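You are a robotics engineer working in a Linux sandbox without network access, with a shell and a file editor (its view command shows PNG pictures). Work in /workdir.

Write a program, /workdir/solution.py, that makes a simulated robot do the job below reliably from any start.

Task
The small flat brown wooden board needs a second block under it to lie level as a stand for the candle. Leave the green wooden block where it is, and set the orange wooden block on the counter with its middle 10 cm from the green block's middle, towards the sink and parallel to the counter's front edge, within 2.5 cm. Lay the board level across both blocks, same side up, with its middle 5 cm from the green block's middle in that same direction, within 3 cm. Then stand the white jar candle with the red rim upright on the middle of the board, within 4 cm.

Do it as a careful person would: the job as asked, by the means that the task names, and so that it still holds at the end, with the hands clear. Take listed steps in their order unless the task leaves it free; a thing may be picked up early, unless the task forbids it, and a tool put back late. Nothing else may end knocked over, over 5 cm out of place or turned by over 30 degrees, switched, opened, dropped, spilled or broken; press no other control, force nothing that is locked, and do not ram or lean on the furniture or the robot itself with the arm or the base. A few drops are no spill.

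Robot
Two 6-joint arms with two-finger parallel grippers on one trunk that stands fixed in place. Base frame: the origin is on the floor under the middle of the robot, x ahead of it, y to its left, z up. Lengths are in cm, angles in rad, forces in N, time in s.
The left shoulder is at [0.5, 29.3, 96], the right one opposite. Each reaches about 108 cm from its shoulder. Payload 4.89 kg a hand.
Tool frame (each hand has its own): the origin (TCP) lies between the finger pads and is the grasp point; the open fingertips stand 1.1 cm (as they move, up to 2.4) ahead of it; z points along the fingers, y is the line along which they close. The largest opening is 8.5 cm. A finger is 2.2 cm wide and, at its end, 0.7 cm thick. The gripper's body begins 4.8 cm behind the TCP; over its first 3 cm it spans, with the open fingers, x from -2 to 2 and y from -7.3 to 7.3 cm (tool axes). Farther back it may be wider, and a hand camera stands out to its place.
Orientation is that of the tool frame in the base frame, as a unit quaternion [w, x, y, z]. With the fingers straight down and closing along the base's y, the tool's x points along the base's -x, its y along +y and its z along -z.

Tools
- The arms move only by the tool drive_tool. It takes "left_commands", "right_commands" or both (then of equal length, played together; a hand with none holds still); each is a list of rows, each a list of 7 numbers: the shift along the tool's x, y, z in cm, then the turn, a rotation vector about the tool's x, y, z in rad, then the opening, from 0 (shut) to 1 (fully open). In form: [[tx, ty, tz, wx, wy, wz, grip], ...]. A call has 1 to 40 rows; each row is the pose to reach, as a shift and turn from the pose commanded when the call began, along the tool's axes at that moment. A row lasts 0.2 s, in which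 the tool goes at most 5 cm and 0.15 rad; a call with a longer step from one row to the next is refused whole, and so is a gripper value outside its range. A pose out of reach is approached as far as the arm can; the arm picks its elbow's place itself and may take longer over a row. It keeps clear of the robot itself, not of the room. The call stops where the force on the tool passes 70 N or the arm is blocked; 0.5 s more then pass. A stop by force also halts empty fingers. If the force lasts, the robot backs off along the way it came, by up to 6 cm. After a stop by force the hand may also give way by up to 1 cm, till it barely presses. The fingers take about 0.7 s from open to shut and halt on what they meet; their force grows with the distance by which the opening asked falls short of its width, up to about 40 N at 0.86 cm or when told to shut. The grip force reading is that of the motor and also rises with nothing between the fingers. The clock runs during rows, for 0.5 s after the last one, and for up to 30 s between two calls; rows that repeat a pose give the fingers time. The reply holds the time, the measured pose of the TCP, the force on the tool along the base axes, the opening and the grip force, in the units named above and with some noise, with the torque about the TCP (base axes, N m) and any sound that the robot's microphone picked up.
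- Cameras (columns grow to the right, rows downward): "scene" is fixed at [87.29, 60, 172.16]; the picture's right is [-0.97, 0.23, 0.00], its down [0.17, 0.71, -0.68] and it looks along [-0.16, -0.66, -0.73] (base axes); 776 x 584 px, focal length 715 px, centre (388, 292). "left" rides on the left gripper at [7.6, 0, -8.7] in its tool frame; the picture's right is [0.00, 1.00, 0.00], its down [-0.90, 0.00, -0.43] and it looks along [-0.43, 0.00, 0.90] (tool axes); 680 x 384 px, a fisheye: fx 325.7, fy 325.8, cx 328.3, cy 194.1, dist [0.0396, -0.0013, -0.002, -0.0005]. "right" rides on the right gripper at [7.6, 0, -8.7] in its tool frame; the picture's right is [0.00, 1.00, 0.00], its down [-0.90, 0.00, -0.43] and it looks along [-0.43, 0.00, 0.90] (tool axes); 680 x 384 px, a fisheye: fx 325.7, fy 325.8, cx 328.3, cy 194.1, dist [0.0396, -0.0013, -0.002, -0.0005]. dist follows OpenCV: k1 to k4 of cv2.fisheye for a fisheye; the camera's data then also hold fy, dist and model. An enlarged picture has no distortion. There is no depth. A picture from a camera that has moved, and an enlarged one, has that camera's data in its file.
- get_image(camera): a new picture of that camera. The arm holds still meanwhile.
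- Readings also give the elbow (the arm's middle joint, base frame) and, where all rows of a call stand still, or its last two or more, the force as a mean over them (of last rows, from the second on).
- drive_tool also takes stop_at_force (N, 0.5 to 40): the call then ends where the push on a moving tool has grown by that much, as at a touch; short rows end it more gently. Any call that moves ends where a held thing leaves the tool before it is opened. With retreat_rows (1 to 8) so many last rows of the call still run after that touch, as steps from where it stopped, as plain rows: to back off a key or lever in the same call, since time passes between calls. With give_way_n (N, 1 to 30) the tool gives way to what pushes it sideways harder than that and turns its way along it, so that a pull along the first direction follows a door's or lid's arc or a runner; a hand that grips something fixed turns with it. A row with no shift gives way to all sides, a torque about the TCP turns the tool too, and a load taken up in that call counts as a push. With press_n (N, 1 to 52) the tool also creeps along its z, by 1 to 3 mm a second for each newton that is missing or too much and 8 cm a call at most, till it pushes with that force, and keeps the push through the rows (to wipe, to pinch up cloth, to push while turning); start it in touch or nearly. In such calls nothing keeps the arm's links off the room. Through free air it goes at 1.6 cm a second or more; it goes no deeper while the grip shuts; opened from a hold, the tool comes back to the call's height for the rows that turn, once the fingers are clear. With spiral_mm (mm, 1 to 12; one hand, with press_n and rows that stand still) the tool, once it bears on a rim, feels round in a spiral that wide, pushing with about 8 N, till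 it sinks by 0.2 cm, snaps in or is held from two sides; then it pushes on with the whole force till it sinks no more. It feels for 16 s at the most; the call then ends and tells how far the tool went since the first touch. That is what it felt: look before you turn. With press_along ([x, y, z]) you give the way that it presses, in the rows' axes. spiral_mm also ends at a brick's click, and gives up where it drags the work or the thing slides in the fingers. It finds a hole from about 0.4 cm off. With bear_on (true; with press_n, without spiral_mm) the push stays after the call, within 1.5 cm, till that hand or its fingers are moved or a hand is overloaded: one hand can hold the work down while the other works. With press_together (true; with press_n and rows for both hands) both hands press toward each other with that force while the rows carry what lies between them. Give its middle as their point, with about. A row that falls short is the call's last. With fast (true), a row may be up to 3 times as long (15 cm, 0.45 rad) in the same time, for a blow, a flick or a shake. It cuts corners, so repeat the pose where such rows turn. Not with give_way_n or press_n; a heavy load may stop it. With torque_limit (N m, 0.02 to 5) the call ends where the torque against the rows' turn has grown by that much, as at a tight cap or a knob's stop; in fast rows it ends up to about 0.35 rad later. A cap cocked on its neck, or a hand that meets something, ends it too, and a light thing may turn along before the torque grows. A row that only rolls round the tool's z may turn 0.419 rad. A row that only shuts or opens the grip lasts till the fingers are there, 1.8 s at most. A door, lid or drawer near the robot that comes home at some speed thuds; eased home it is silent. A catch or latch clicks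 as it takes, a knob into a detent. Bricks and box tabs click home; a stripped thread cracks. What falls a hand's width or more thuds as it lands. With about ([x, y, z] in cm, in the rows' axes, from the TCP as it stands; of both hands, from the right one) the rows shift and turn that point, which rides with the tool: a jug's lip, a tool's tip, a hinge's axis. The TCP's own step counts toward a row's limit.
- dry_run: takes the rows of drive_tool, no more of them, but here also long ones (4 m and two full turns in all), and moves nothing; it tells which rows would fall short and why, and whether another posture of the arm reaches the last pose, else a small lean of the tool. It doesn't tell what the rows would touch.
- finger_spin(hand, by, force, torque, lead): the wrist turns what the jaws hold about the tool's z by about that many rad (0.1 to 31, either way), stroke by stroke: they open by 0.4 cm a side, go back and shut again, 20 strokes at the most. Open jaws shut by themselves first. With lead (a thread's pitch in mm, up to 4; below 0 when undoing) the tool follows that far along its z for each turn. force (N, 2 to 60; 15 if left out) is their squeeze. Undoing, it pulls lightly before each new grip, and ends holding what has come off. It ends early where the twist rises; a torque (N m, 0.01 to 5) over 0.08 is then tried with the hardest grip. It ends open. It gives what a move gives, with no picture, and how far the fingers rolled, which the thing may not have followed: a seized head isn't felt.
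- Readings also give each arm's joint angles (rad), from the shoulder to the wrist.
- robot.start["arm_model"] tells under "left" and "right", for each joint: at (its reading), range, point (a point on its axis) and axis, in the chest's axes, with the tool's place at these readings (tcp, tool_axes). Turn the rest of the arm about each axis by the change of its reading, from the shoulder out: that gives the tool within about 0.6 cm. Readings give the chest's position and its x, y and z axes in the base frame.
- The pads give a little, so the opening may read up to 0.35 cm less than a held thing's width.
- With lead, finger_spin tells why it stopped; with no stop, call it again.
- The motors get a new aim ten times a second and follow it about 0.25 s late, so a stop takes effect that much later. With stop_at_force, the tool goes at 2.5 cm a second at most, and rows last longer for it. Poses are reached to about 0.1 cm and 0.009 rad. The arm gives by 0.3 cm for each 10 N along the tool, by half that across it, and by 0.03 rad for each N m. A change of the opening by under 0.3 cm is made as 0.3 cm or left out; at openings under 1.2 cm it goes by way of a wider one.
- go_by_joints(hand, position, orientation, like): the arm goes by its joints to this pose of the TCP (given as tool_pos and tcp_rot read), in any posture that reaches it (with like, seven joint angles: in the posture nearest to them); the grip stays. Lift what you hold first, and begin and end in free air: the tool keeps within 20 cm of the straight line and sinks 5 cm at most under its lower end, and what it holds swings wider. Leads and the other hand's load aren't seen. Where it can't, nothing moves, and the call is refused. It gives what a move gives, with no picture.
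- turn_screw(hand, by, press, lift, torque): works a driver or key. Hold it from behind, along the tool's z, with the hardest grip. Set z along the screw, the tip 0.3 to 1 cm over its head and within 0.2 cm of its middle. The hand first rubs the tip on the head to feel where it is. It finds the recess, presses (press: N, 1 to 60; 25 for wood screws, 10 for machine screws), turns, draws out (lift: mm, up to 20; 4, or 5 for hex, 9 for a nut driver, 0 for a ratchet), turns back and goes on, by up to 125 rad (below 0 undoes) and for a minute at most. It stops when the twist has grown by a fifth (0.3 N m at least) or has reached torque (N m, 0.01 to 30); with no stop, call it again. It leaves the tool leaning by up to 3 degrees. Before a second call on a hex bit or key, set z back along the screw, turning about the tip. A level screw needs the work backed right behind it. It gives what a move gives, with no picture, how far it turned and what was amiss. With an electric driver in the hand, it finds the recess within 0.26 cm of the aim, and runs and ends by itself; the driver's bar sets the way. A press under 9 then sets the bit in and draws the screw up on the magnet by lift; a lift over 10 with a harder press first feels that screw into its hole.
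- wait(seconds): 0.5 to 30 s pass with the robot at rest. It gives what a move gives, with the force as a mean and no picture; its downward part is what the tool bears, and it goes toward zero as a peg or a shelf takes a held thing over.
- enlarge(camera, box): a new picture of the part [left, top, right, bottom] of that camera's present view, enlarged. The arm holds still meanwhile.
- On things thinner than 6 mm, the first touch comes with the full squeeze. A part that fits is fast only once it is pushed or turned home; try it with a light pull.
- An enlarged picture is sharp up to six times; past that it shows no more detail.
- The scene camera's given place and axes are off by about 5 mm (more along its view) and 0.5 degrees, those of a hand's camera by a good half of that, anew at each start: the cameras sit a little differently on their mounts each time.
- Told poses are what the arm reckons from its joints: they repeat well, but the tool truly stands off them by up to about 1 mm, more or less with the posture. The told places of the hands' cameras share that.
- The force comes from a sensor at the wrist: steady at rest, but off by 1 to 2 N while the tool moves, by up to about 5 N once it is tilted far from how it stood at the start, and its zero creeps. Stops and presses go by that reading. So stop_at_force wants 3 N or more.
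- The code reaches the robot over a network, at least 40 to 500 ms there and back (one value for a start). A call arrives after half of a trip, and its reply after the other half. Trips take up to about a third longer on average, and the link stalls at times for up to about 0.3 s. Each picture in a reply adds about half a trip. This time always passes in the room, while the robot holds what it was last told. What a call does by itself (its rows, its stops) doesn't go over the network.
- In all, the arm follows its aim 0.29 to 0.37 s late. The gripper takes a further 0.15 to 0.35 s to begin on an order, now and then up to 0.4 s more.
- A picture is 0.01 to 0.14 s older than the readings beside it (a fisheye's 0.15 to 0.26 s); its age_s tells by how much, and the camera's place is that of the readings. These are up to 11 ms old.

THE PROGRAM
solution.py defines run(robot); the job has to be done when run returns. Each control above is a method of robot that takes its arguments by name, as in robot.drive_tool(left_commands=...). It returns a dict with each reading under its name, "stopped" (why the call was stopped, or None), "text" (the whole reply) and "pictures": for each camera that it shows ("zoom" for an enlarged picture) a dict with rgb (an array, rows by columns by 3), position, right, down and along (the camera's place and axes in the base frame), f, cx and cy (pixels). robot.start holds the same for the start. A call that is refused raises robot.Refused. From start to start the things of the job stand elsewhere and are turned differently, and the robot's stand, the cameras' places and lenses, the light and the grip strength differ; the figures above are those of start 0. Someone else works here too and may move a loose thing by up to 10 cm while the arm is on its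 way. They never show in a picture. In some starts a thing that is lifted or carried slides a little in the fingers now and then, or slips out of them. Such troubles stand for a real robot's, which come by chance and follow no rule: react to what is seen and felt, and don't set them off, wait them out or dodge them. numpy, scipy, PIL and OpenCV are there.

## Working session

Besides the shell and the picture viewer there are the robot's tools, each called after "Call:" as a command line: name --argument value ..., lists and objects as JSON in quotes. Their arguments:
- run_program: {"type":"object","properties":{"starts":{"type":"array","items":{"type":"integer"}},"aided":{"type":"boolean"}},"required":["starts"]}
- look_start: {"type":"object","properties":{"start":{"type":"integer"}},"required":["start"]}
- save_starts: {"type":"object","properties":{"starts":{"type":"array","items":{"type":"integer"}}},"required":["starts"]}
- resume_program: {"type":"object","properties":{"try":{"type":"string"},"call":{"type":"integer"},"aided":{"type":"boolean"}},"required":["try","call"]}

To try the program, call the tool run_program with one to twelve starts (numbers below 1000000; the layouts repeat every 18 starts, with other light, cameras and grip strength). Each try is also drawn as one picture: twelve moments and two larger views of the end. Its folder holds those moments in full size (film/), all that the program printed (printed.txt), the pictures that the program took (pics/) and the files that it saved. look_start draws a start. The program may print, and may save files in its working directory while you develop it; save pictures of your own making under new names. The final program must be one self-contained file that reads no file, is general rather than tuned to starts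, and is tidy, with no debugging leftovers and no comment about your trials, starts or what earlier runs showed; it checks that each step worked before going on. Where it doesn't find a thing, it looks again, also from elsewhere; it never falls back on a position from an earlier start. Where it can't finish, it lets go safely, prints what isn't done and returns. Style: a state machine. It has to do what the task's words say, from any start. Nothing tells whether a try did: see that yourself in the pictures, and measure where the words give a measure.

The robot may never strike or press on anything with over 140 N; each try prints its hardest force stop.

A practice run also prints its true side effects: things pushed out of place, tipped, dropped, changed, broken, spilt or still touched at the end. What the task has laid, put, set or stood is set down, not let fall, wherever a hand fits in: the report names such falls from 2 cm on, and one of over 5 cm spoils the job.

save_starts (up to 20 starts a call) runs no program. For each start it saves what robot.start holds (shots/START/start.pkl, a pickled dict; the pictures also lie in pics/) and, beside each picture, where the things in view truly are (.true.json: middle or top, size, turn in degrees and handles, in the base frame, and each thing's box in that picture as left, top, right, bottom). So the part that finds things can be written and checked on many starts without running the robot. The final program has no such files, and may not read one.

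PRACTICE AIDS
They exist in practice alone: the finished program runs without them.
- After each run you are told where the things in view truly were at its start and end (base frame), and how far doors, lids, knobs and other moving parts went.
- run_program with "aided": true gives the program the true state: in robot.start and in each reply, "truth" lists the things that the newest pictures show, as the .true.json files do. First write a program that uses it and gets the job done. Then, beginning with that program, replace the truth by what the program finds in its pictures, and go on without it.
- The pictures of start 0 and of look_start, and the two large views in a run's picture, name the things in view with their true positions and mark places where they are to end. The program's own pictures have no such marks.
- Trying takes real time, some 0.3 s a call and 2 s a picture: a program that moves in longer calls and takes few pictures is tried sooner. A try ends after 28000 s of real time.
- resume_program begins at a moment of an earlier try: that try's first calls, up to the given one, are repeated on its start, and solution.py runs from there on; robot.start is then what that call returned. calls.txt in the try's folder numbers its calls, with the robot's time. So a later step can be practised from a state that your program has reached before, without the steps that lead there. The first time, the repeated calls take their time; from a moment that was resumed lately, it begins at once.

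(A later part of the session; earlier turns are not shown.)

```bash
cd /workdir && sed -n 900,1290p solution.py
```

```text
        hand.drive(clear, backed_off(clear, STANDOFF[thing.name]), step=1.0)
        if blocked:
            raise Setback(f"the {thing.name} would not slide")

    # Where things belong.

    def block_goal(self):
        return self.things["green"].foot + BLOCK_OFFSET * self.room.edge.sinkward

    def is_set(self, block):
        askew = abs(wrap(block.yaw - self.room.edge.heading - math.pi / 2, math.pi))
        return gap(block.foot, self.block_goal()) < TOLERANCE["orange"] and askew < 0.25

    def board_goal(self):
        """Beside the green block as asked, and over the line that joins the blocks."""
        edge, green = self.room.edge, self.things["green"].foot
        middle = (green + self.things["orange"].foot) / 2
        return edge.place(edge.depth(middle), edge.along(green) + BOARD_OFFSET, BLOCK_TOP)

    def candle_goal(self):
        """On the board's middle, but over the blocks, where the board can't tip."""
        edge = self.room.edge
        return edge.place(edge.depth(self.board_goal()), edge.along(self.things["board"].foot), STAND_TOP)

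    def inward_yaw(self, board):
        """The way of the board's length that points into the counter."""
        return self.room.edge.heading + wrap(board.yaw - self.room.edge.heading, math.pi)

    def overhang(self, board):
        """How far a finger can go under the board's near end, where it stands out over what it lies on."""
        edge = self.room.edge
        front, askew = 0.0, self.inward_yaw(board) - edge.heading
        if board.foot[2] > COUNTER_Z:
            front = min(edge.depth(self.things[name].corners()).min() for name in ("green", "orange"))
        return (front - edge.depth(board.foot) - 1.1 * abs(math.sin(askew))) / math.cos(askew) + SIZE["board"][0] / 2

    # Choosing grasps.

    def room_to_come_and_go(self, hand, pose, name, width, rise=0.0):
        """The least clearance as the hand comes to a thing or leaves it, and as it holds it higher by rise."""
        poses = [backed_off(pose, 0.7), backed_off(pose, STANDOFF[name]), *([shifted(pose, rise * UP)] if rise else [])]
        return self.room.clearance(hand, poses, width, touching=[name]).min()

    def pinches(self, block):
        """The ways, with their costs, to take the block across its width."""
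        options = []
        for hand, half_turns, (skew, aside), lean in itertools.product(
                self.hands, (-1, 0, 1), ((0, 0), (-0.5, 0), (0.5, 0), (0, -2.2), (0, 2.2)),
                (0, -0.2, 0.2, -0.4, 0.4, -0.55, 0.55)):
            yaw = block.yaw + half_turns * math.pi + skew
            pose = make_pose(block.foot + aside * direction(yaw) + (2.5 + 0.5 * abs(lean)) * UP, yaw, lean)
            room = self.room_to_come_and_go(hand, pose, "orange", PINCH_WIDTH)
            cost = (3 * abs(lean) + 8 * abs(skew) + 1.5 * abs(aside) + max(2 - room, 0) + crowding(room, 0)
                    + 0.3 * abs(yaw - hand.pose[3]) + 0.01 * gap(hand.pose, pose))
            options.append((cost, Grasp(hand, pose, replace(block, yaw=yaw))))
        return options

    def plan_block(self, block):
        """A pinch that also serves to set the block down: at its goal or, out of reach, as near as can be."""
        edge, options = self.room.edge, []
        for cost, pinch in self.pinches(block):
            for shortfall in (0, 4, 7, 10, 13, 16, 20) if cost < BARRED else ():
                goal = Thing("orange", self.block_goal() - shortfall * edge.inward, edge.heading + math.pi / 2)
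                grasp = replace(pinch, goal=goal)
                room = self.room_to_come_and_go(grasp.hand, grasp.delivery(), "orange", PINCH_WIDTH, CARRY_LIFT)
                if room > 0:
                    options.append((cost + shortfall + max(2 - room, 0), grasp))
                    break
        return best(options, "no way to carry the orange block")[0]

    def slides(self, thing, goal, push, offset=0.0):
        """The ways, with their costs, to slide the thing to the goal by pushing square on a side, in this direction.

        Away from the robot and towards it, two fingertips push side by side; crosswise, the shut fingers' back does.
        """
        name, edge, way, options = thing.name, self.room.edge, direction(push), []
        heading = edge.heading + wrap(push - edge.heading, math.pi / 2)
        width = PAIR_WIDTH if abs(way @ direction(heading)) > 0.5 else SHUT_WIDTH
        spot = thing.foot + way * ((thing.corners() - thing.foot) @ way).min() + offset * np.cross(UP, way)
        fingers = np.array([(x, sign * (width / 2 + 0.7 + 0.28 * up), fingertip(width) - up)
                            for x in (-1.1, 1.1) for sign in (-1, 1) for up in np.linspace(0, 5, 30)])
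        for hand, lean in itertools.product(self.hands, (0.0, 0.2, 0.35, 0.5, 0.62, 0.72, 0.82)):
            outline = fingers @ tool_axes(make_pose(UP, heading, lean)).T
            z = COUNTER_Z + 0.3 * SIZE[name][2] - outline[:, 2].min()
            tips = outline[outline[:, 2] + z < thing.top]
            touch = tips.mean(0) + way * ((tips - tips.mean(0)) @ way).max()
            grasp = Grasp(hand, make_pose(at_height(spot - touch, z), heading, lean), thing, goal, width)
            start, end = shifted(grasp.pose, -1.5 * way), grasp.delivery()
            free = [backed_off(start, STANDOFF[name]), start, backed_off(end, STANDOFF[name])]
            room = min(self.room.clearance(hand, free, width, touching=[name]).min(),
                       self.room.clearance(hand, subdivide([grasp.pose, end], 1.5), width, grasp).min())
            options.append((lean + crowding(room, -0.5) + 0.01 * gap(hand.pose, start), grasp, start))
        return options

    def draws(self, board):
        """The ways, with their costs, to draw the board out over the edge, along its length or a little aslant."""
        edge, yaw, options = self.room.edge, self.inward_yaw(board), []
        if abs(yaw - edge.heading) > MAX_ASKEW:
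            return [(2 * BARRED + 20 * abs(yaw - edge.heading),)]
        to_go = (OVERHANG - self.overhang(board)) * math.cos(yaw - edge.heading)
        for skew in (0, -0.12, 0.12, -0.24, 0.24):
            way = direction(yaw + skew)
            goal = replace(board, foot=board.foot - to_go * way / (way @ edge.inward))
            options += [(cost + 3 * abs(skew), *rest) for cost, *rest in self.slides(board, goal, yaw + math.pi)]
        return options

    def plan_nudge(self, thing, next_cost):
        """A short slide that leaves the thing where the next step costs least.

        Friction lets a push go a little aslant of a side, and a push that passes the middle by a lever turns the thing.
        """
        length, width, _ = SIZE[thing.name]
        present, options = next_cost(thing), []
        for side, (slant, lever), distance in itertools.product(
                range(4), ((0, 0), (-0.26, 0), (0.26, 0), (0, -5), (0, 5)), (2.5, 5, 8)):
            depth, breadth = (width, length) if side % 2 else (length, width)
            push, swing = thing.yaw + side * math.pi / 2, -8 * distance * lever / (length ** 2 + width ** 2)
            goal = Thing(thing.name, thing.foot + distance * direction(push + slant + swing / 2), thing.yaw + swing)
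            if abs(lever) > breadth / 3 or abs(swing) > 0.7 \
                    or self.room.unfit_area(goal) > self.room.unfit_area(thing) + 0.1 * length * width:
                continue
            cost, *slide = min(self.slides(thing, goal, push, lever - depth / 2 * math.tan(slant)), key=itemgetter(0))
            if cost < BARRED and (future := next_cost(goal)) < present - 0.5:
                options.append((future / 4 + cost / 4 + 0.05 * distance + abs(swing), *slide))
        return best(options, f"no way to bring the {thing.name} into the open")

    def plan_candle(self, candle):
        """A grasp on the jar's wall, deep, and as near upright as reach and the cabinets allow: that holds best."""
        options = []
        for hand, heading, lean, swing in itertools.product(
                self.hands, (-0.6, -0.3, 0, 0.3, 0.6, 0.9, 1.3),
                (0.15, 0.3, 0.45, 0.55, 0.65, 0.72, 0.8), (0, -0.4, 0.4)):
            bite = min(3.2, 4.8 * math.cos(lean) - 2 * math.sin(lean) - 0.4)
            spot = at_height(candle.foot + (5.15 - 0.5 * lean) * direction(heading + math.pi / 2), candle.top - bite)
            grasp = Grasp(hand, make_pose(spot, heading, lean), candle, Thing("candle", self.candle_goal(), swing))
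            room = min(self.room_to_come_and_go(hand, pose, "candle", RELEASE_WIDTH["candle"], rise)
                       for pose, rise in ((grasp.pose, 0.0), (grasp.delivery(), CANDLE_RISES[-1])))
            if room > 0:
                options.append((10 * lean ** 2 + 0.5 * abs(heading) + 0.5 * abs(swing) + 0.3 * max(3 - room, 0)
                                + 0.01 * gap(hand.pose, spot), grasp))
        return best(options, "no way to carry the candle")[0]

    # The states.

    def survey(self):
        """Find the counter's edge and the four things."""
        scene = self.view("scene")
        self.room.edge = scene.find_edge()
        for hand in self.hands:
            if not self.room.edge:
                hand.move(make_pose(hand.position, 0.0, 0.4))
                self.room.edge = self.view(hand.name).find_edge()
        if not self.room.edge:
            raise Setback("the counter's edge was not found")
        views = [self.overview(hand) for hand in self.hands]
        edges = list(filter(None, map(View.find_edge, views))) or [self.room.edge]
        self.room.edge = Edge(np.mean([edge.point for edge in edges], 0), np.mean([edge.heading for edge in edges]))
        for view in (scene, *views):
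            self.look(view, *SIZE)
        if len(self.things) < len(SIZE):
            self.look_around(*(name for name in SIZE if name not in self.things))
        self.room.chart([scene, *views])
        return self.inspect_blocks

    def inspect_blocks(self):
        self.done = []
        self.locate("green")
        orange = self.locate("orange")
        if not self.is_set(orange):
            return self.take_block if least_cost(self.pinches(orange)) < BARRED else self.nudge_block
        self.done = ["orange"]
        return self.inspect_board

    def take_block(self):
        edge, block = self.room.edge, self.things["orange"]
        grasp = self.plan_block(block)
        shortfall, to_go = gap(grasp.goal.foot, self.block_goal()), self.block_goal() - block.foot
        if shortfall > 1 and abs(to_go @ edge.sinkward) < 1.3 and 0 < to_go @ edge.inward < shortfall + 2:
            return self.push_block
        hand, skewed = grasp.hand, abs(wrap(grasp.thing.yaw - block.yaw, math.pi)) > 0.1
        hand.grip(FULL_WIDTH if skewed else PINCH_WIDTH)
        self.travel(hand, backed_off(grasp.pose, STANDOFF["orange"]))
        if self.has_moved(hand, block):
            return self.inspect_blocks
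        if hand.feel(grasp.pose, 6) and hand.pose[2] > grasp.pose[2] + 0.7:
            raise Setback("the fingers met something above the orange block")
        self.close(grasp)
        held, axis = self.look(self.view(hand.name), "orange").get("orange", block), direction(hand.pose[3])
        middle = hand.position + axis * np.clip((held.foot - hand.position) @ axis, -4, 4)
        self.grasp.thing = Thing("orange", at_height(middle, COUNTER_Z), hand.pose[3])
        self.lift()
        return self.set_block

    def set_block(self):
        pose = self.grasp.delivery()
        self.travel(self.grasp.hand, shifted(pose, CARRY_LIFT * UP))
        self.lower(pose[2] - 0.5)
        self.release(COUNTER_Z)
        return self.inspect_blocks

    def push_block(self):
        """Slide the block the last of the way: fingertips reach farther than a pinch."""
        block, heading = self.things["orange"], self.room.edge.heading
        goal = Thing("orange", self.block_goal(), heading + math.pi / 2)
        push = heading + wrap(block.yaw - goal.yaw, math.pi)
        self.slide(*best(self.slides(block, goal, push), "no way to push the orange block"))
        return self.inspect_blocks

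    def nudge_block(self):
        """Slide a block that stands too far off or too close to something for a pinch."""
        self.slide(*self.plan_nudge(self.things["orange"],
                                    lambda block: 0 if self.is_set(block) else least_cost(self.pinches(block))))
        return self.inspect_blocks

    def inspect_board(self):
        self.done = ["orange"]
        was_laid = self.things["board"].foot[2] > COUNTER_Z
        board = self.locate("board")
        if board.foot[2] > COUNTER_Z:
            if gap(board.foot, self.board_goal()) > TOLERANCE["board"]:
                return self.take_board
            self.done = ["orange", "board"]
            return self.inspect_candle
        if was_laid:
            return self.inspect_blocks
        square = abs(self.inward_yaw(board) - self.room.edge.heading) < MAX_ASKEW
        return self.take_board if square and self.overhang(board) > OVERHANG - 1 else self.draw_board

    def draw_board(self):
        """Hook the fingertips behind the board and draw it out over the edge."""
        options = self.draws(self.things["board"])
        if least_cost(options) >= BARRED:
            return self.nudge_board
        self.slide(*best(options, "no way to draw the board"))
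        return self.inspect_board

    def nudge_board(self):
        """Slide a board that lies too far back, askew or behind something to be drawn."""
        self.slide(*self.plan_nudge(self.things["board"], lambda board: least_cost(self.draws(board))))
        return self.inspect_board

    def take_board(self):
        """Take the board by its faces, where it stands out over the edge or over the blocks."""
        board, hand = self.things["board"], self.left
        yaw, bite = self.inward_yaw(board), min(self.overhang(board) - 0.9, 3.6)
        spot = board.foot + (bite - fingertip(0) - SIZE["board"][0] / 2) * direction(yaw) + SIZE["board"][2] / 2 * UP
        flat = make_pose(spot, yaw, LEVEL, LEVEL)
        pose = flat if board.foot[2] == COUNTER_Z else flat + NOSE_DOWN
        ready = backed_off(pose, bite + 2.5)
        hand.grip(RELEASE_WIDTH["board"])
        self.travel(hand, shifted(ready, 12 * UP))
        if board.foot[2] == COUNTER_Z:
            self.align_scene()
            if not self.is_set(self.things["orange"]):
                return self.inspect_blocks
        if self.has_moved(hand, board):
            return self.inspect_board
        self.travel(hand, ready)
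        if hand.feel(pose, 6):
            raise Setback("the fingers met something in front of the board")
        self.close(Grasp(hand, pose, board))
        self.grasp.pose = make_pose(at_height(hand.position, flat[2]), *flat[3:])
        self.carry(shifted(hand.pose, CARRY_LIFT * UP), step=0.75)
        return self.lay_board

    def lay_board(self):
        grasp, hand, options = self.grasp, self.left, []
        for swing in (0, -0.1, 0.1, -0.2, 0.2, -0.35, 0.35, -0.5, 0.5):
            goal = Thing("board", self.board_goal(), self.room.edge.heading + swing)
            pose = replace(grasp, goal=goal).delivery() + NOSE_DOWN
            poses = [pose, shifted(pose, BOARD_RISE * UP), backed_off(pose, STANDOFF["board"])]
            room = self.room.clearance(hand, poses, RELEASE_WIDTH["board"], touching=["board", "green", "orange"]).min()
            options.append((4 * abs(swing) + 0.3 * max(4 - room, 0) + crowding(room, 0), goal, pose))
        grasp.goal, pose = best(options, "no room to lay the board")
        if grasp.thing.foot[2] == COUNTER_Z:
            low = self.room.staging(grasp, shifted(pose, BOARD_RISE * UP), pose[2])
            self.carry(make_pose(at_height(hand.pose, low[2]), hand.pose[3], *low[4:]), step=1.0)
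            self.travel(hand, low)
            if abs(hand.width - grasp.width) > 0.15 or self.track_board() > 2:
                raise Setback("the board is sliding out of the fingers")
        for _ in range(3):
            pose = grasp.delivery() + NOSE_DOWN
            risen = at_level(hand.pose, pose[2] + BOARD_RISE)
            self.carry(risen, risen, at_level(pose, risen[2]))
            self.lower(pose[2] - 0.1, force=4)
            if not self.track_board():
                break
        self.release(BLOCK_TOP)
        return self.inspect_board

    def inspect_candle(self):
        self.done = ["orange", "board"]
        was_stood = self.things["candle"].foot[2] > COUNTER_Z
        candle = self.locate("candle")
        if candle.foot[2] == COUNTER_Z:
            return self.inspect_board if was_stood else self.take_candle
        if gap(candle.foot, self.things["board"].foot) > TOLERANCE["candle"]:
            return self.take_candle
        self.done = ["orange", "board", "candle"]
        return None

    def take_candle(self):
        candle = self.things["candle"]
        grasp = self.plan_candle(candle)
        hand = grasp.hand
        hand.grip(RELEASE_WIDTH["candle"])
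        self.travel(hand, backed_off(grasp.pose, STANDOFF["candle"]))
        if self.has_moved(hand, candle):
            return self.inspect_candle
        if hand.feel(grasp.pose, 5) and hand.pose[2] > grasp.pose[2] + 0.6:
            raise Setback("the fingers met something above the candle")
        self.close(grasp)
        return self.bring_candle if candle.foot[2] == COUNTER_Z else self.stand_candle

    def over_stand(self):
        """The pose that holds the candle over its goal, as high as there is room: it may slide in the fingers."""
        grasp = self.grasp
        poses = [shifted(grasp.delivery(), rise * UP) for rise in CANDLE_RISES]
        return poses[np.argmax(self.room.clearance(grasp.hand, poses, grasp.hand.width, grasp) > 0)]

    def bring_candle(self):
        """Carry the candle low to the stand's side and rest it there, which tells whether it has slid."""
        grasp, hand = self.grasp, self.grasp.hand
        self.lift()
        self.travel(hand, self.room.staging(grasp, self.over_stand(), hand.pose[2]))
        self.lower(grasp.pose[2] - 0.5)
        if hand.pose[2] > grasp.pose[2] + 0.6:
            self.release(COUNTER_Z)
            return self.inspect_candle
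        self.grasp = replace(grasp, pose=hand.pose, thing=grasp.resting(COUNTER_Z), width=hand.width)
        return self.stand_candle

    def stand_candle(self):
        hand, high = self.grasp.hand, self.over_stand()
        self.carry(at_level(hand.pose, high[2]))
        if abs(hand.width - self.grasp.width) > 0.25:
            raise Setback("the candle is sliding out of the fingers")
        self.carry(high)
        if not self.lower(self.grasp.delivery()[2] - 0.9):
            raise Setback("the board did not take the candle's weight")
        self.release(STAND_TOP)
        return self.inspect_candle

    def recover(self):
        """Free the hands, find what was being handled, and go on from the last step that still holds."""
        if len(self.things) < len(SIZE):
            return self.survey
        name = self.grasp.thing.name if self.grasp else None
        self.free_hands()
        if name:
            self.locate(name)
        if self.things["candle"].foot[2] > COUNTER_Z:
            return self.inspect_candle
        return self.inspect_board if self.things["board"].foot[2] > COUNTER_Z else self.inspect_blocks

    def free_hands(self):
        """Put a held thing back where it came from, and draw the hands out of any contact."""
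        grasp = self.grasp
        if grasp and self.is_holding():
            try:
                if gap(grasp.hand.pose, grasp.pose) > 1:
                    self.travel(grasp.hand, shifted(grasp.pose, CARRY_LIFT * UP))
                self.lower(grasp.pose[2] - 0.5)
            except Setback as trouble:
                print(f"putting back: {trouble}")
        if grasp:
            self.release(grasp.thing.foot[2] if gap(grasp.hand.pose, grasp.pose) < 3 else COUNTER_Z)
        for hand in self.hands:
            if not grasp and self.room.clearance(hand, [hand.pose], hand.width)[0] < 1:
                hand.drive(backed_off(hand.pose, 6), step=1.0)

    def finish(self):
        """Clear the hands and say what is left undone."""
        try:
            if self.room.edge:
                self.free_hands()
                for hand in self.hands:
                    self.park(hand)
        except (Setback, self.robot.Refused) as trouble:
            print(f"finish: {trouble}")
        steps = {"orange": "set the orange block", "board": "lay the board", "candle": "stand the candle"}
        missing = [step for name, step in steps.items() if name not in self.done]
        print("Not done: " + ", ".join(missing) + "." if missing else "The job is done.")


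def run(robot):
    Job(robot).run()
```

View /workdir/runs/020_start1017/film.png

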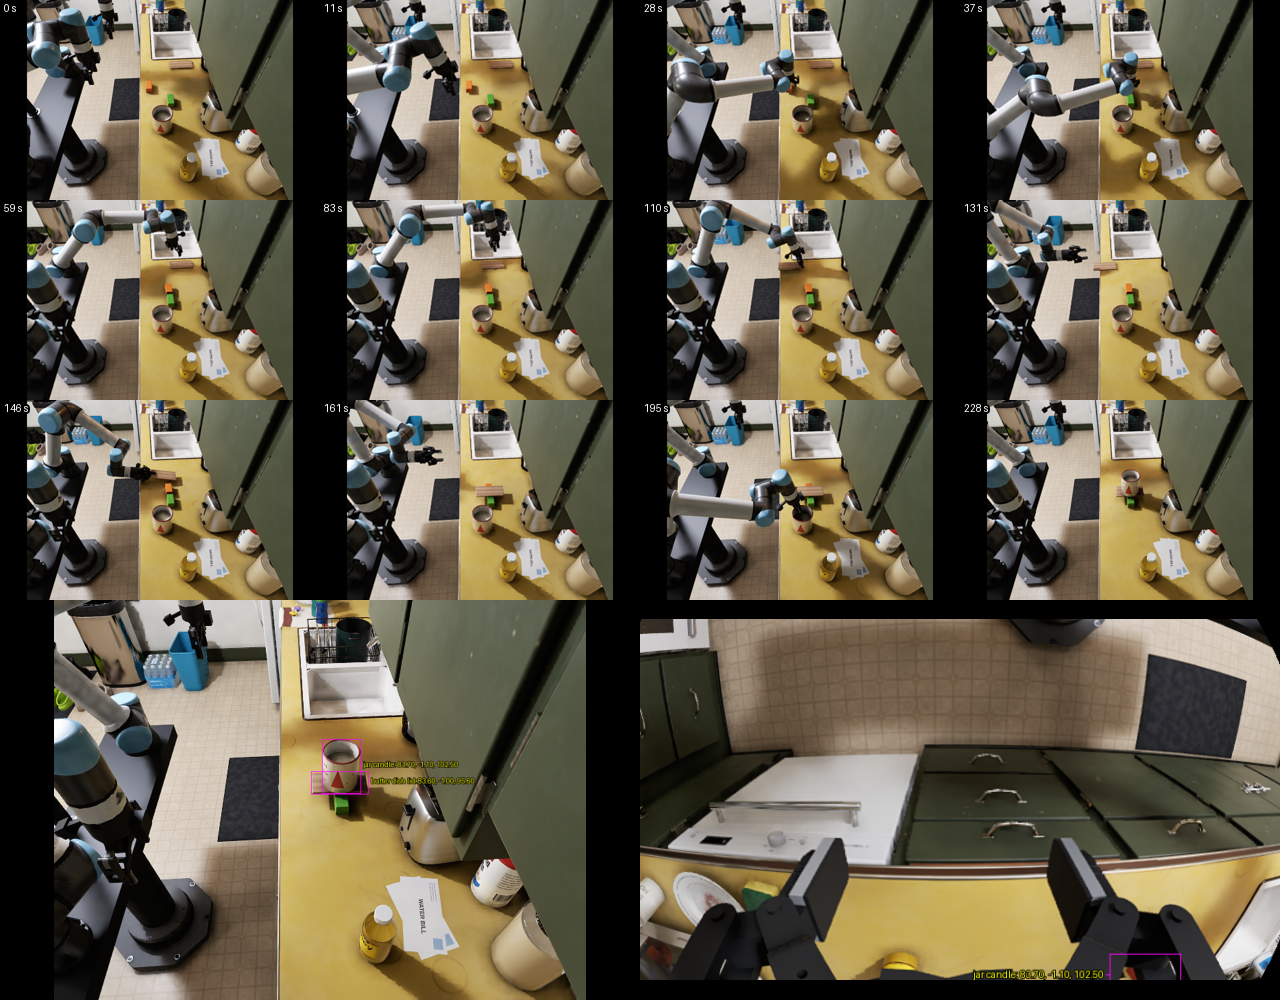

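```bash
cd /workdir && cat build.sh && tail -c 200 src/b_vision.py | cat -A | tail -5 && head -3 src/c_arm.py | cat -A && python3 - <<'E'
import re
s=open('src/b_vision.py').read()
open('src/b_vision.py','w').write(s.rstrip('\n')+'\n')
E
./build.sh final && diff solution.py old/final_v1.py; python3 -m pyflakes solution.py; python3 -m pycodestyle --max-line-length=120 solution.py 2>&1 | head; python3 -c "
import re;s=open('solution.py').read();print(re.findall(r'\n{4,}',s), max(map(len,s.splitlines())))"
```

```text
#!/bin/sh
cd /workdir
cat src/a_head.py src/b_vision.py src/c_arm.py src/d_job.py > solution.py
[ "$1" = final ] || cat dev/debug.py >> solution.py
python -m py_compile solution.py && wc -l solution.py
        if seen < 0.5 or abs(radius - RIM_RADIUS) > 0.35:$
            return None$
        return Thing(name, at_height(middle, foot[2]), 0.0, seen)$
$
$
$
$
# ---------------------------------------------------------------- the arms$
1284 solution.py
429a430,431
> 
> 
python3.13: No module named pycodestyle
[] 120
python3.13: No module named pyflakes
```

Call:
run_program --starts '[2000,2001,2002,2003,2004,2005,2006,2007,2008,2009,2010,2011]'

```text
start 2000: the program ran to its end; ended at 270 s after 110 calls; force stops 0; side effects: none; picture: runs/021_start2000/film.png
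truly, at the start (base frame, cm): building brick middle [79.3, -37.1, 93.0], turned -90.0 degrees; toaster counter top [86.0, -20.0, 91.0], turned -90.0 degrees; butter dish lid middle [74.4, 25.3, 91.6], turned 0.0 degrees; jar candle middle [89.7, -23.3, 97.2], turned 162.0 degrees
truly, at the end (base frame, cm): building brick middle [100.2, -0.5, 93.0], turned -90.0 degrees; toaster counter top [86.0, -20.0, 91.0], turned -90.0 degrees; butter dish lid middle [99.9, -5.2, 95.6], turned -4.0 degrees; jar candle middle [100.4, -4.2, 102.5], turned -141.0 degrees
truly, parts that move: toaster cancel button slides from 0 (shut) to 2 (open) mm: -0 at the start, -0 to -0 on the way, -0 at the end; toaster lever slides from 0 (shut) to 76 (open) mm: -0 at the start, -0 to -0 on the way, -0 at the end; toaster browning dial turns from 0 (shut) to 250 (open) degrees: 100 at the start, 100 to 100 on the way, 100 at the end; cutlery drawer slides from 0 (shut) to 450 (open) mm: 0 at the start, 0 to 0 on the way, 0 at the end; utensil drawer slides from 0 (shut) to 450 (open) mm: 0 at the start, 0 to 0 on the way, 0 at the end; sink tap turns from 0 (shut) to 70 (open) degrees: 0 at the start, 0 to 0 on the way, 0 at the end; tap spout turns from -75 (shut) to 60 (open) degrees: -42 at the start, -42 to -42 on the way, -42 at the end; sink lamp switch turns from -25 (shut) to 25 (open) degrees: 25 at the start, 25 to 25 on the way, 25 at the end
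The job is done.

start 2001: the program ran to its end; ended at 209 s after 86 calls; force stops 0; side effects: none; picture: runs/021_start2001/film.png
truly, at the start (base frame, cm): building brick middle [80.4, -11.4, 93.0], turned -90.0 degrees; toaster counter top [86.0, -15.0, 91.0], turned -90.0 degrees; butter dish lid middle [95.1, 19.2, 91.6], turned 0.0 degrees; jar candle middle [84.9, -31.8, 97.2], turned 23.0 degrees; building brick middle [76.3, 0.0, 93.0], turned -90.0 degrees
truly, at the end (base frame, cm): building brick middle [76.1, 9.5, 93.0], turned -90.0 degrees; toaster counter top [86.0, -15.0, 91.0], turned -90.0 degrees; butter dish lid middle [76.1, 5.0, 95.6], turned 1.0 degrees; jar candle middle [76.1, 5.0, 102.5], turned 45.0 degrees
truly, parts that move: toaster browning dial turns from 0 (shut) to 250 (open) degrees: 100 at the start, 100 to 100 on the way, 100 at the end; toaster lever slides from 0 (shut) to 76 (open) mm: -0 at the start, -0 to -0 on the way, -0 at the end; cutlery drawer slides from 0 (shut) to 450 (open) mm: 0 at the start, 0 to 0 on the way, 0 at the end; utensil drawer slides from 0 (shut) to 450 (open) mm: 0 at the start, 0 to 0 on the way, 0 at the end; toaster cancel button slides from 0 (shut) to 2 (open) mm: -0 at the start, -0 to -0 on the way, -0 at the end; sink lamp switch turns from -25 (shut) to 25 (open) degrees: 25 at the start, 25 to 25 on the way, 25 at the end; sink tap turns from 0 (shut) to 70 (open) degrees: 0 at the start, 0 to 0 on the way, 0 at the end
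The job is done.

start 2002: the program ran to its end; ended at 311 s after 124 calls; force stops 0; side effects: none; picture: runs/021_start2002/film.png
truly, at the start (base frame, cm): building brick middle [66.5, -2.1, 93.0], turned -90.0 degrees; toaster counter top [86.0, -20.0, 91.0], turned -90.0 degrees; butter dish lid middle [94.1, 22.5, 91.6], turned 0.0 degrees; jar candle middle [74.7, -39.1, 97.2], turned -116.0 degrees; building brick middle [88.6, -23.0, 93.0], turned -90.0 degrees
truly, at the end (base frame, cm): building brick middle [88.7, -13.2, 93.0], turned -90.0 degrees; toaster counter top [86.0, -20.0, 91.0], turned -90.0 degrees; butter dish lid middle [88.6, -17.9, 95.6], turned -6.0 degrees; jar candle middle [89.1, -17.5, 102.5], turned -111.0 degrees
truly, parts that move: toaster browning dial turns from 0 (shut) to 250 (open) degrees: 100 at the start, 100 to 100 on the way, 100 at the end; toaster lever slides from 0 (shut) to 76 (open) mm: -0 at the start, -0 to -0 on the way, -0 at the end; utensil drawer slides from 0 (shut) to 450 (open) mm: 0 at the start, 0 to 0 on the way, 0 at the end; toaster cancel button slides from 0 (shut) to 2 (open) mm: -0 at the start, -0 to -0 on the way, -0 at the end; cutlery drawer slides from 0 (shut) to 450 (open) mm: 0 at the start, 0 to 0 on the way, 0 at the end; sink tap turns from 0 (shut) to 70 (open) degrees: 0 at the start, 0 to 0 on the way, 0 at the end; tap spout turns from -75 (shut) to 60 (open) degrees: -42 at the start, -42 to -42 on the way, -42 at the end; sink lamp switch turns from -25 (shut) to 25 (open) degrees: 25 at the start, 25 to 25 on the way, 25 at the end
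lay_board: the board is sliding out of the fingers
The job is done.

start 2003: the program ran to its end; ended at 205 s after 93 calls; force stops 0; side effects: none; picture: runs/021_start2003/film.png
truly, at the start (base frame, cm): building brick middle [72.7, 12.5, 93.0], turned -90.0 degrees; toaster counter top [86.0, -15.0, 91.0], turned -90.0 degrees; butter dish lid middle [80.8, 30.0, 91.6], turned 0.0 degrees; jar candle middle [75.0, -38.1, 97.2], turned -88.0 degrees; building brick middle [83.2, -12.0, 93.0], turned -90.0 degrees
truly, at the end (base frame, cm): building brick middle [83.1, -2.4, 93.0], turned -90.0 degrees; toaster counter top [86.0, -15.0, 91.0], turned -90.0 degrees; butter dish lid middle [83.3, -7.2, 95.6], turned 0.0 degrees; jar candle middle [83.2, -7.2, 102.5], turned -85.0 degrees
truly, parts that move: toaster browning dial turns from 0 (shut) to 250 (open) degrees: 100 at the start, 100 to 100 on the way, 100 at the end; toaster lever slides from 0 (shut) to 76 (open) mm: -0 at the start, -0 to -0 on the way, -0 at the end; utensil drawer slides from 0 (shut) to 450 (open) mm: 0 at the start, 0 to 0 on the way, 0 at the end; toaster cancel button slides from 0 (shut) to 2 (open) mm: -0 at the start, -0 to -0 on the way, -0 at the end; cutlery drawer slides from 0 (shut) to 450 (open) mm: 0 at the start, 0 to 0 on the way, 0 at the end; sink tap turns from 0 (shut) to 70 (open) degrees: 0 at the start, 0 to 0 on the way, 0 at the end; tap spout turns from -75 (shut) to 60 (open) degrees: -42 at the start, -42 to -42 on the way, -42 at the end
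The job is done.

start 2004: the program ran to its end; ended at 236 s after 90 calls; force stops 0; side effects: none; picture: runs/021_start2004/film.png
truly, at the start (base frame, cm): building brick middle [73.4, -9.7, 93.0], turned -90.0 degrees; toaster counter top [86.0, -10.0, 91.0], turned -90.0 degrees; butter dish lid middle [97.8, 31.2, 91.6], turned 0.0 degrees; jar candle middle [91.1, -12.7, 97.2], turned -75.0 degrees
truly, at the end (base frame, cm): building brick middle [87.9, 18.3, 93.0], turned -90.0 degrees; toaster counter top [86.0, -10.0, 91.0], turned -90.0 degrees; butter dish lid middle [87.7, 13.4, 95.6], turned 0.0 degrees; jar candle middle [87.7, 13.7, 102.5], turned -79.0 degrees
truly, parts that move: toaster browning dial turns from 0 (shut) to 250 (open) degrees: 100 at the start, 100 to 100 on the way, 100 at the end; cutlery drawer slides from 0 (shut) to 450 (open) mm: 0 at the start, 0 to 0 on the way, 0 at the end; toaster lever slides from 0 (shut) to 76 (open) mm: -0 at the start, -0 to -0 on the way, -0 at the end; toaster cancel button slides from 0 (shut) to 2 (open) mm: -0 at the start, -0 to -0 on the way, -0 at the end; utensil drawer slides from 0 (shut) to 450 (open) mm: 0 at the start, 0 to 0 on the way, 0 at the end; sink tap turns from 0 (shut) to 70 (open) degrees: 0 at the start, 0 to 0 on the way, 0 at the end; tap spout turns from -75 (shut) to 60 (open) degrees: -42 at the start, -42 to -42 on the way, -42 at the end
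The job is done.

start 2005: the program ran to its end; ended at 206 s after 86 calls; force stops 0; side effects: none; picture: runs/021_start2005/film.png
truly, at the start (base frame, cm): building brick middle [71.0, -24.1, 93.0], turned -90.0 degrees; toaster counter top [81.0, -15.0, 91.0], turned -90.0 degrees; butter dish lid middle [83.4, 20.1, 91.6], turned 0.0 degrees; jar candle middle [69.7, -41.6, 97.2], turned 161.0 degrees; building brick middle [70.8, -3.0, 93.0], turned -90.0 degrees
truly, at the end (base frame, cm): building brick middle [70.6, 6.4, 93.0], turned -90.0 degrees; toaster counter top [81.0, -15.0, 91.0], turned -90.0 degrees; butter dish lid middle [70.7, 1.9, 95.6], turned 0.0 degrees; jar candle middle [71.0, 1.9, 102.5], turned 164.0 degrees
truly, parts that move: toaster browning dial turns from 0 (shut) to 250 (open) degrees: 100 at the start, 100 to 100 on the way, 100 at the end; toaster lever slides from 0 (shut) to 76 (open) mm: -0 at the start, -0 to -0 on the way, -0 at the end; cutlery drawer slides from 0 (shut) to 450 (open) mm: 0 at the start, 0 to 0 on the way, 0 at the end; utensil drawer slides from 0 (shut) to 450 (open) mm: 0 at the start, 0 to 0 on the way, 0 at the end; toaster cancel button slides from 0 (shut) to 2 (open) mm: -0 at the start, -0 to -0 on the way, -0 at the end; sink tap turns from 0 (shut) to 70 (open) degrees: 0 at the start, 0 to 0 on the way, 0 at the end
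The job is done.

start 2006: the program ran to its end; ended at 175 s after 84 calls; force stops 0; side effects: none; picture: runs/021_start2006/film.png
truly, at the start (base frame, cm): building brick middle [92.9, -7.6, 93.0], turned -90.0 degrees; toaster counter top [86.0, -20.0, 91.0], turned -90.0 degrees; butter dish lid middle [81.3, 18.9, 91.6], turned 0.0 degrees; jar candle middle [74.8, -19.5, 97.2], turned -30.0 degrees
truly, at the end (base frame, cm): building brick middle [80.0, 5.1, 93.0], turned -90.0 degrees; toaster counter top [86.0, -20.0, 91.0], turned -90.0 degrees; butter dish lid middle [79.8, 0.1, 95.6], turned 0.0 degrees; jar candle middle [80.3, 0.3, 102.5], turned -32.0 degrees
truly, parts that move: toaster browning dial turns from 0 (shut) to 250 (open) degrees: 100 at the start, 100 to 100 on the way, 100 at the end; toaster lever slides from 0 (shut) to 76 (open) mm: -0 at the start, -0 to -0 on the way, -0 at the end; cutlery drawer slides from 0 (shut) to 450 (open) mm: 0 at the start, 0 to 0 on the way, 0 at the end; utensil drawer slides from 0 (shut) to 450 (open) mm: 0 at the start, 0 to 0 on the way, 0 at the end; toaster cancel button slides from 0 (shut) to 2 (open) mm: -0 at the start, -0 to -0 on the way, -0 at the end; sink tap turns from 0 (shut) to 70 (open) degrees: 0 at the start, 0 to 0 on the way, 0 at the end; tap spout turns from -75 (shut) to 60 (open) degrees: -42 at the start, -42 to -42 on the way, -42 at the end
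The job is done.

start 2007: the program ran to its end; ended at 200 s after 87 calls; force stops 0; side effects: none; picture: runs/021_start2007/film.png
truly, at the start (base frame, cm): building brick middle [70.6, 7.0, 93.0], turned -90.0 degrees; toaster counter top [86.0, -10.0, 91.0], turned -90.0 degrees; butter dish lid middle [95.7, 30.7, 91.6], turned 0.0 degrees; jar candle middle [77.3, -24.1, 97.2], turned -41.0 degrees; building brick middle [83.7, -6.6, 93.0], turned -90.0 degrees
truly, at the end (base frame, cm): building brick middle [83.7, 3.3, 93.0], turned -91.0 degrees; toaster counter top [86.0, -10.0, 91.0], turned -90.0 degrees; butter dish lid middle [83.4, -1.9, 95.6], turned 0.0 degrees; jar candle middle [83.8, -2.0, 102.5], turned -21.0 degrees
truly, parts that move: toaster browning dial turns from 0 (shut) to 250 (open) degrees: 100 at the start, 100 to 100 on the way, 100 at the end; toaster lever slides from 0 (shut) to 76 (open) mm: -0 at the start, -0 to -0 on the way, -0 at the end; utensil drawer slides from 0 (shut) to 450 (open) mm: 0 at the start, 0 to 0 on the way, 0 at the end; cutlery drawer slides from 0 (shut) to 450 (open) mm: 0 at the start, 0 to 0 on the way, 0 at the end; toaster cancel button slides from 0 (shut) to 2 (open) mm: -0 at the start, -0 to -0 on the way, -0 at the end; tap spout turns from -75 (shut) to 60 (open) degrees: -42 at the start, -42 to -42 on the way, -42 at the end; sink tap turns from 0 (shut) to 70 (open) degrees: 0 at the start, 0 to 0 on the way, 0 at the end
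The job is done.

start 2008: the program ran to its end; ended at 217 s after 83 calls; force stops 0; side effects: none; picture: runs/021_start2008/film.png
truly, at the start (base frame, cm): building brick middle [65.8, -34.1, 93.0], turned -90.0 degrees; toaster counter top [81.0, -20.0, 91.0], turned -90.0 degrees; butter dish lid middle [79.0, 25.5, 91.6], turned 0.0 degrees; jar candle middle [82.2, -22.3, 97.2], turned -35.0 degrees; building brick middle [87.6, -8.6, 93.0], turned -90.0 degrees
truly, at the end (base frame, cm): toaster counter top [81.0, -20.0, 91.0], turned -90.0 degrees; butter dish lid middle [88.2, -3.2, 95.6], turned -1.0 degrees; jar candle middle [88.2, -3.3, 102.5], turned -9.0 degrees
truly, parts that move: toaster lever slides from 0 (shut) to 76 (open) mm: -0 at the start, -0 to -0 on the way, -0 at the end; toaster browning dial turns from 0 (shut) to 250 (open) degrees: 100 at the start, 100 to 100 on the way, 100 at the end; cutlery drawer slides from 0 (shut) to 450 (open) mm: 0 at the start, 0 to 0 on the way, 0 at the end; toaster cancel button slides from 0 (shut) to 2 (open) mm: -0 at the start, -0 to -0 on the way, -0 at the end; utensil drawer slides from 0 (shut) to 450 (open) mm: 0 at the start, 0 to 0 on the way, 0 at the end; sink tap turns from 0 (shut) to 70 (open) degrees: 0 at the start, 0 to 0 on the way, 0 at the end; tap spout turns from -75 (shut) to 60 (open) degrees: -42 at the start, -42 to -42 on the way, -42 at the end
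The job is done.

start 2009: the program ran to its end; ended at 205 s after 85 calls; force stops 0; side effects: none; picture: runs/021_start2009/film.png
truly, at the start (base frame, cm): building brick middle [90.8, -4.7, 93.0], turned -90.0 degrees; toaster counter top [81.0, -15.0, 91.0], turned -90.0 degrees; butter dish lid middle [75.4, 24.8, 91.6], turned 0.0 degrees; jar candle middle [67.4, -41.6, 97.2], turned 158.0 degrees; building brick middle [78.0, -16.6, 93.0], turned -90.0 degrees
truly, at the end (base frame, cm): building brick middle [77.9, -6.5, 93.0], turned -91.0 degrees; toaster counter top [81.0, -15.0, 91.0], turned -90.0 degrees; butter dish lid middle [77.8, -11.4, 95.6], turned 0.0 degrees; jar candle middle [78.0, -11.4, 102.5], turned 157.0 degrees
truly, parts that move: toaster browning dial turns from 0 (shut) to 250 (open) degrees: 100 at the start, 100 to 100 on the way, 100 at the end; toaster lever slides from 0 (shut) to 76 (open) mm: -0 at the start, -0 to -0 on the way, -0 at the end; utensil drawer slides from 0 (shut) to 450 (open) mm: 0 at the start, 0 to 0 on the way, 0 at the end; toaster cancel button slides from 0 (shut) to 2 (open) mm: -0 at the start, -0 to -0 on the way, -0 at the end; cutlery drawer slides from 0 (shut) to 450 (open) mm: 0 at the start, 0 to 0 on the way, 0 at the end; sink tap turns from 0 (shut) to 70 (open) degrees: 0 at the start, 0 to 0 on the way, 0 at the end; tap spout turns from -75 (shut) to 60 (open) degrees: -42 at the start, -42 to -42 on the way, -42 at the end
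The job is done.

start 2010: the program ran to its end; ended at 240 s after 107 calls; force stops 0; side effects: none; picture: runs/021_start2010/film.png
truly, at the start (base frame, cm): building brick middle [64.9, -13.9, 93.0], turned -90.0 degrees; toaster counter top [81.0, -15.0, 91.0], turned -90.0 degrees; butter dish lid middle [81.9, 30.3, 91.6], turned 0.0 degrees; jar candle middle [65.2, -32.6, 97.2], turned 15.0 degrees; building brick middle [74.4, -14.9, 93.0], turned -90.0 degrees
truly, at the end (base frame, cm): building brick middle [74.5, -5.3, 93.0], turned -90.0 degrees; butter dish lid middle [74.3, -10.2, 95.6], turned 0.0 degrees; jar candle middle [74.6, -9.9, 102.5], turned 26.0 degrees
truly, parts that move: toaster browning dial turns from 0 (shut) to 250 (open) degrees: 100 at the start, 100 to 100 on the way, 100 at the end; toaster lever slides from 0 (shut) to 76 (open) mm: -0 at the start, -0 to -0 on the way, -0 at the end; utensil drawer slides from 0 (shut) to 450 (open) mm: 0 at the start, 0 to 0 on the way, 0 at the end; toaster cancel button slides from 0 (shut) to 2 (open) mm: -0 at the start, -0 to -0 on the way, -0 at the end; cutlery drawer slides from 0 (shut) to 450 (open) mm: 0 at the start, 0 to 0 on the way, 0 at the end; sink tap turns from 0 (shut) to 70 (open) degrees: 0 at the start, 0 to 0 on the way, 0 at the end; tap spout turns from -75 (shut) to 60 (open) degrees: -42 at the start, -42 to -42 on the way, -42 at the end
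The job is done.

start 2011: the program ran to its end; ended at 288 s after 124 calls; force stops 0; side effects: none; picture: runs/021_start2011/film.png
truly, at the start (base frame, cm): building brick middle [67.0, 6.0, 93.0], turned -90.0 degrees; toaster counter top [86.0, -15.0, 91.0], turned -90.0 degrees; butter dish lid middle [92.2, 11.4, 91.6], turned 0.0 degrees; jar candle middle [73.8, -22.0, 97.2], turned -172.0 degrees
truly, at the end (base frame, cm): building brick middle [90.0, 1.7, 93.0], turned -90.0 degrees; toaster counter top [86.0, -15.0, 91.0], turned -90.0 degrees; butter dish lid middle [90.4, -3.9, 95.6], turned 1.0 degrees; jar candle middle [90.7, -3.7, 102.5], turned -172.0 degrees
truly, parts that move: toaster cancel button slides from 0 (shut) to 2 (open) mm: -0 at the start, -0 to -0 on the way, -0 at the end; toaster browning dial turns from 0 (shut) to 250 (open) degrees: 100 at the start, 100 to 100 on the way, 100 at the end; toaster lever slides from 0 (shut) to 76 (open) mm: -0 at the start, -0 to -0 on the way, -0 at the end; utensil drawer slides from 0 (shut) to 450 (open) mm: 0 at the start, 0 to 0 on the way, 0 at the end; cutlery drawer slides from 0 (shut) to 450 (open) mm: 0 at the start, 0 to 0 on the way, 0 at the end; sink tap turns from 0 (shut) to 70 (open) degrees: 0 at the start, 0 to 0 on the way, 0 at the end
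lay_board: the board is not in the fingers
The job is done.
```

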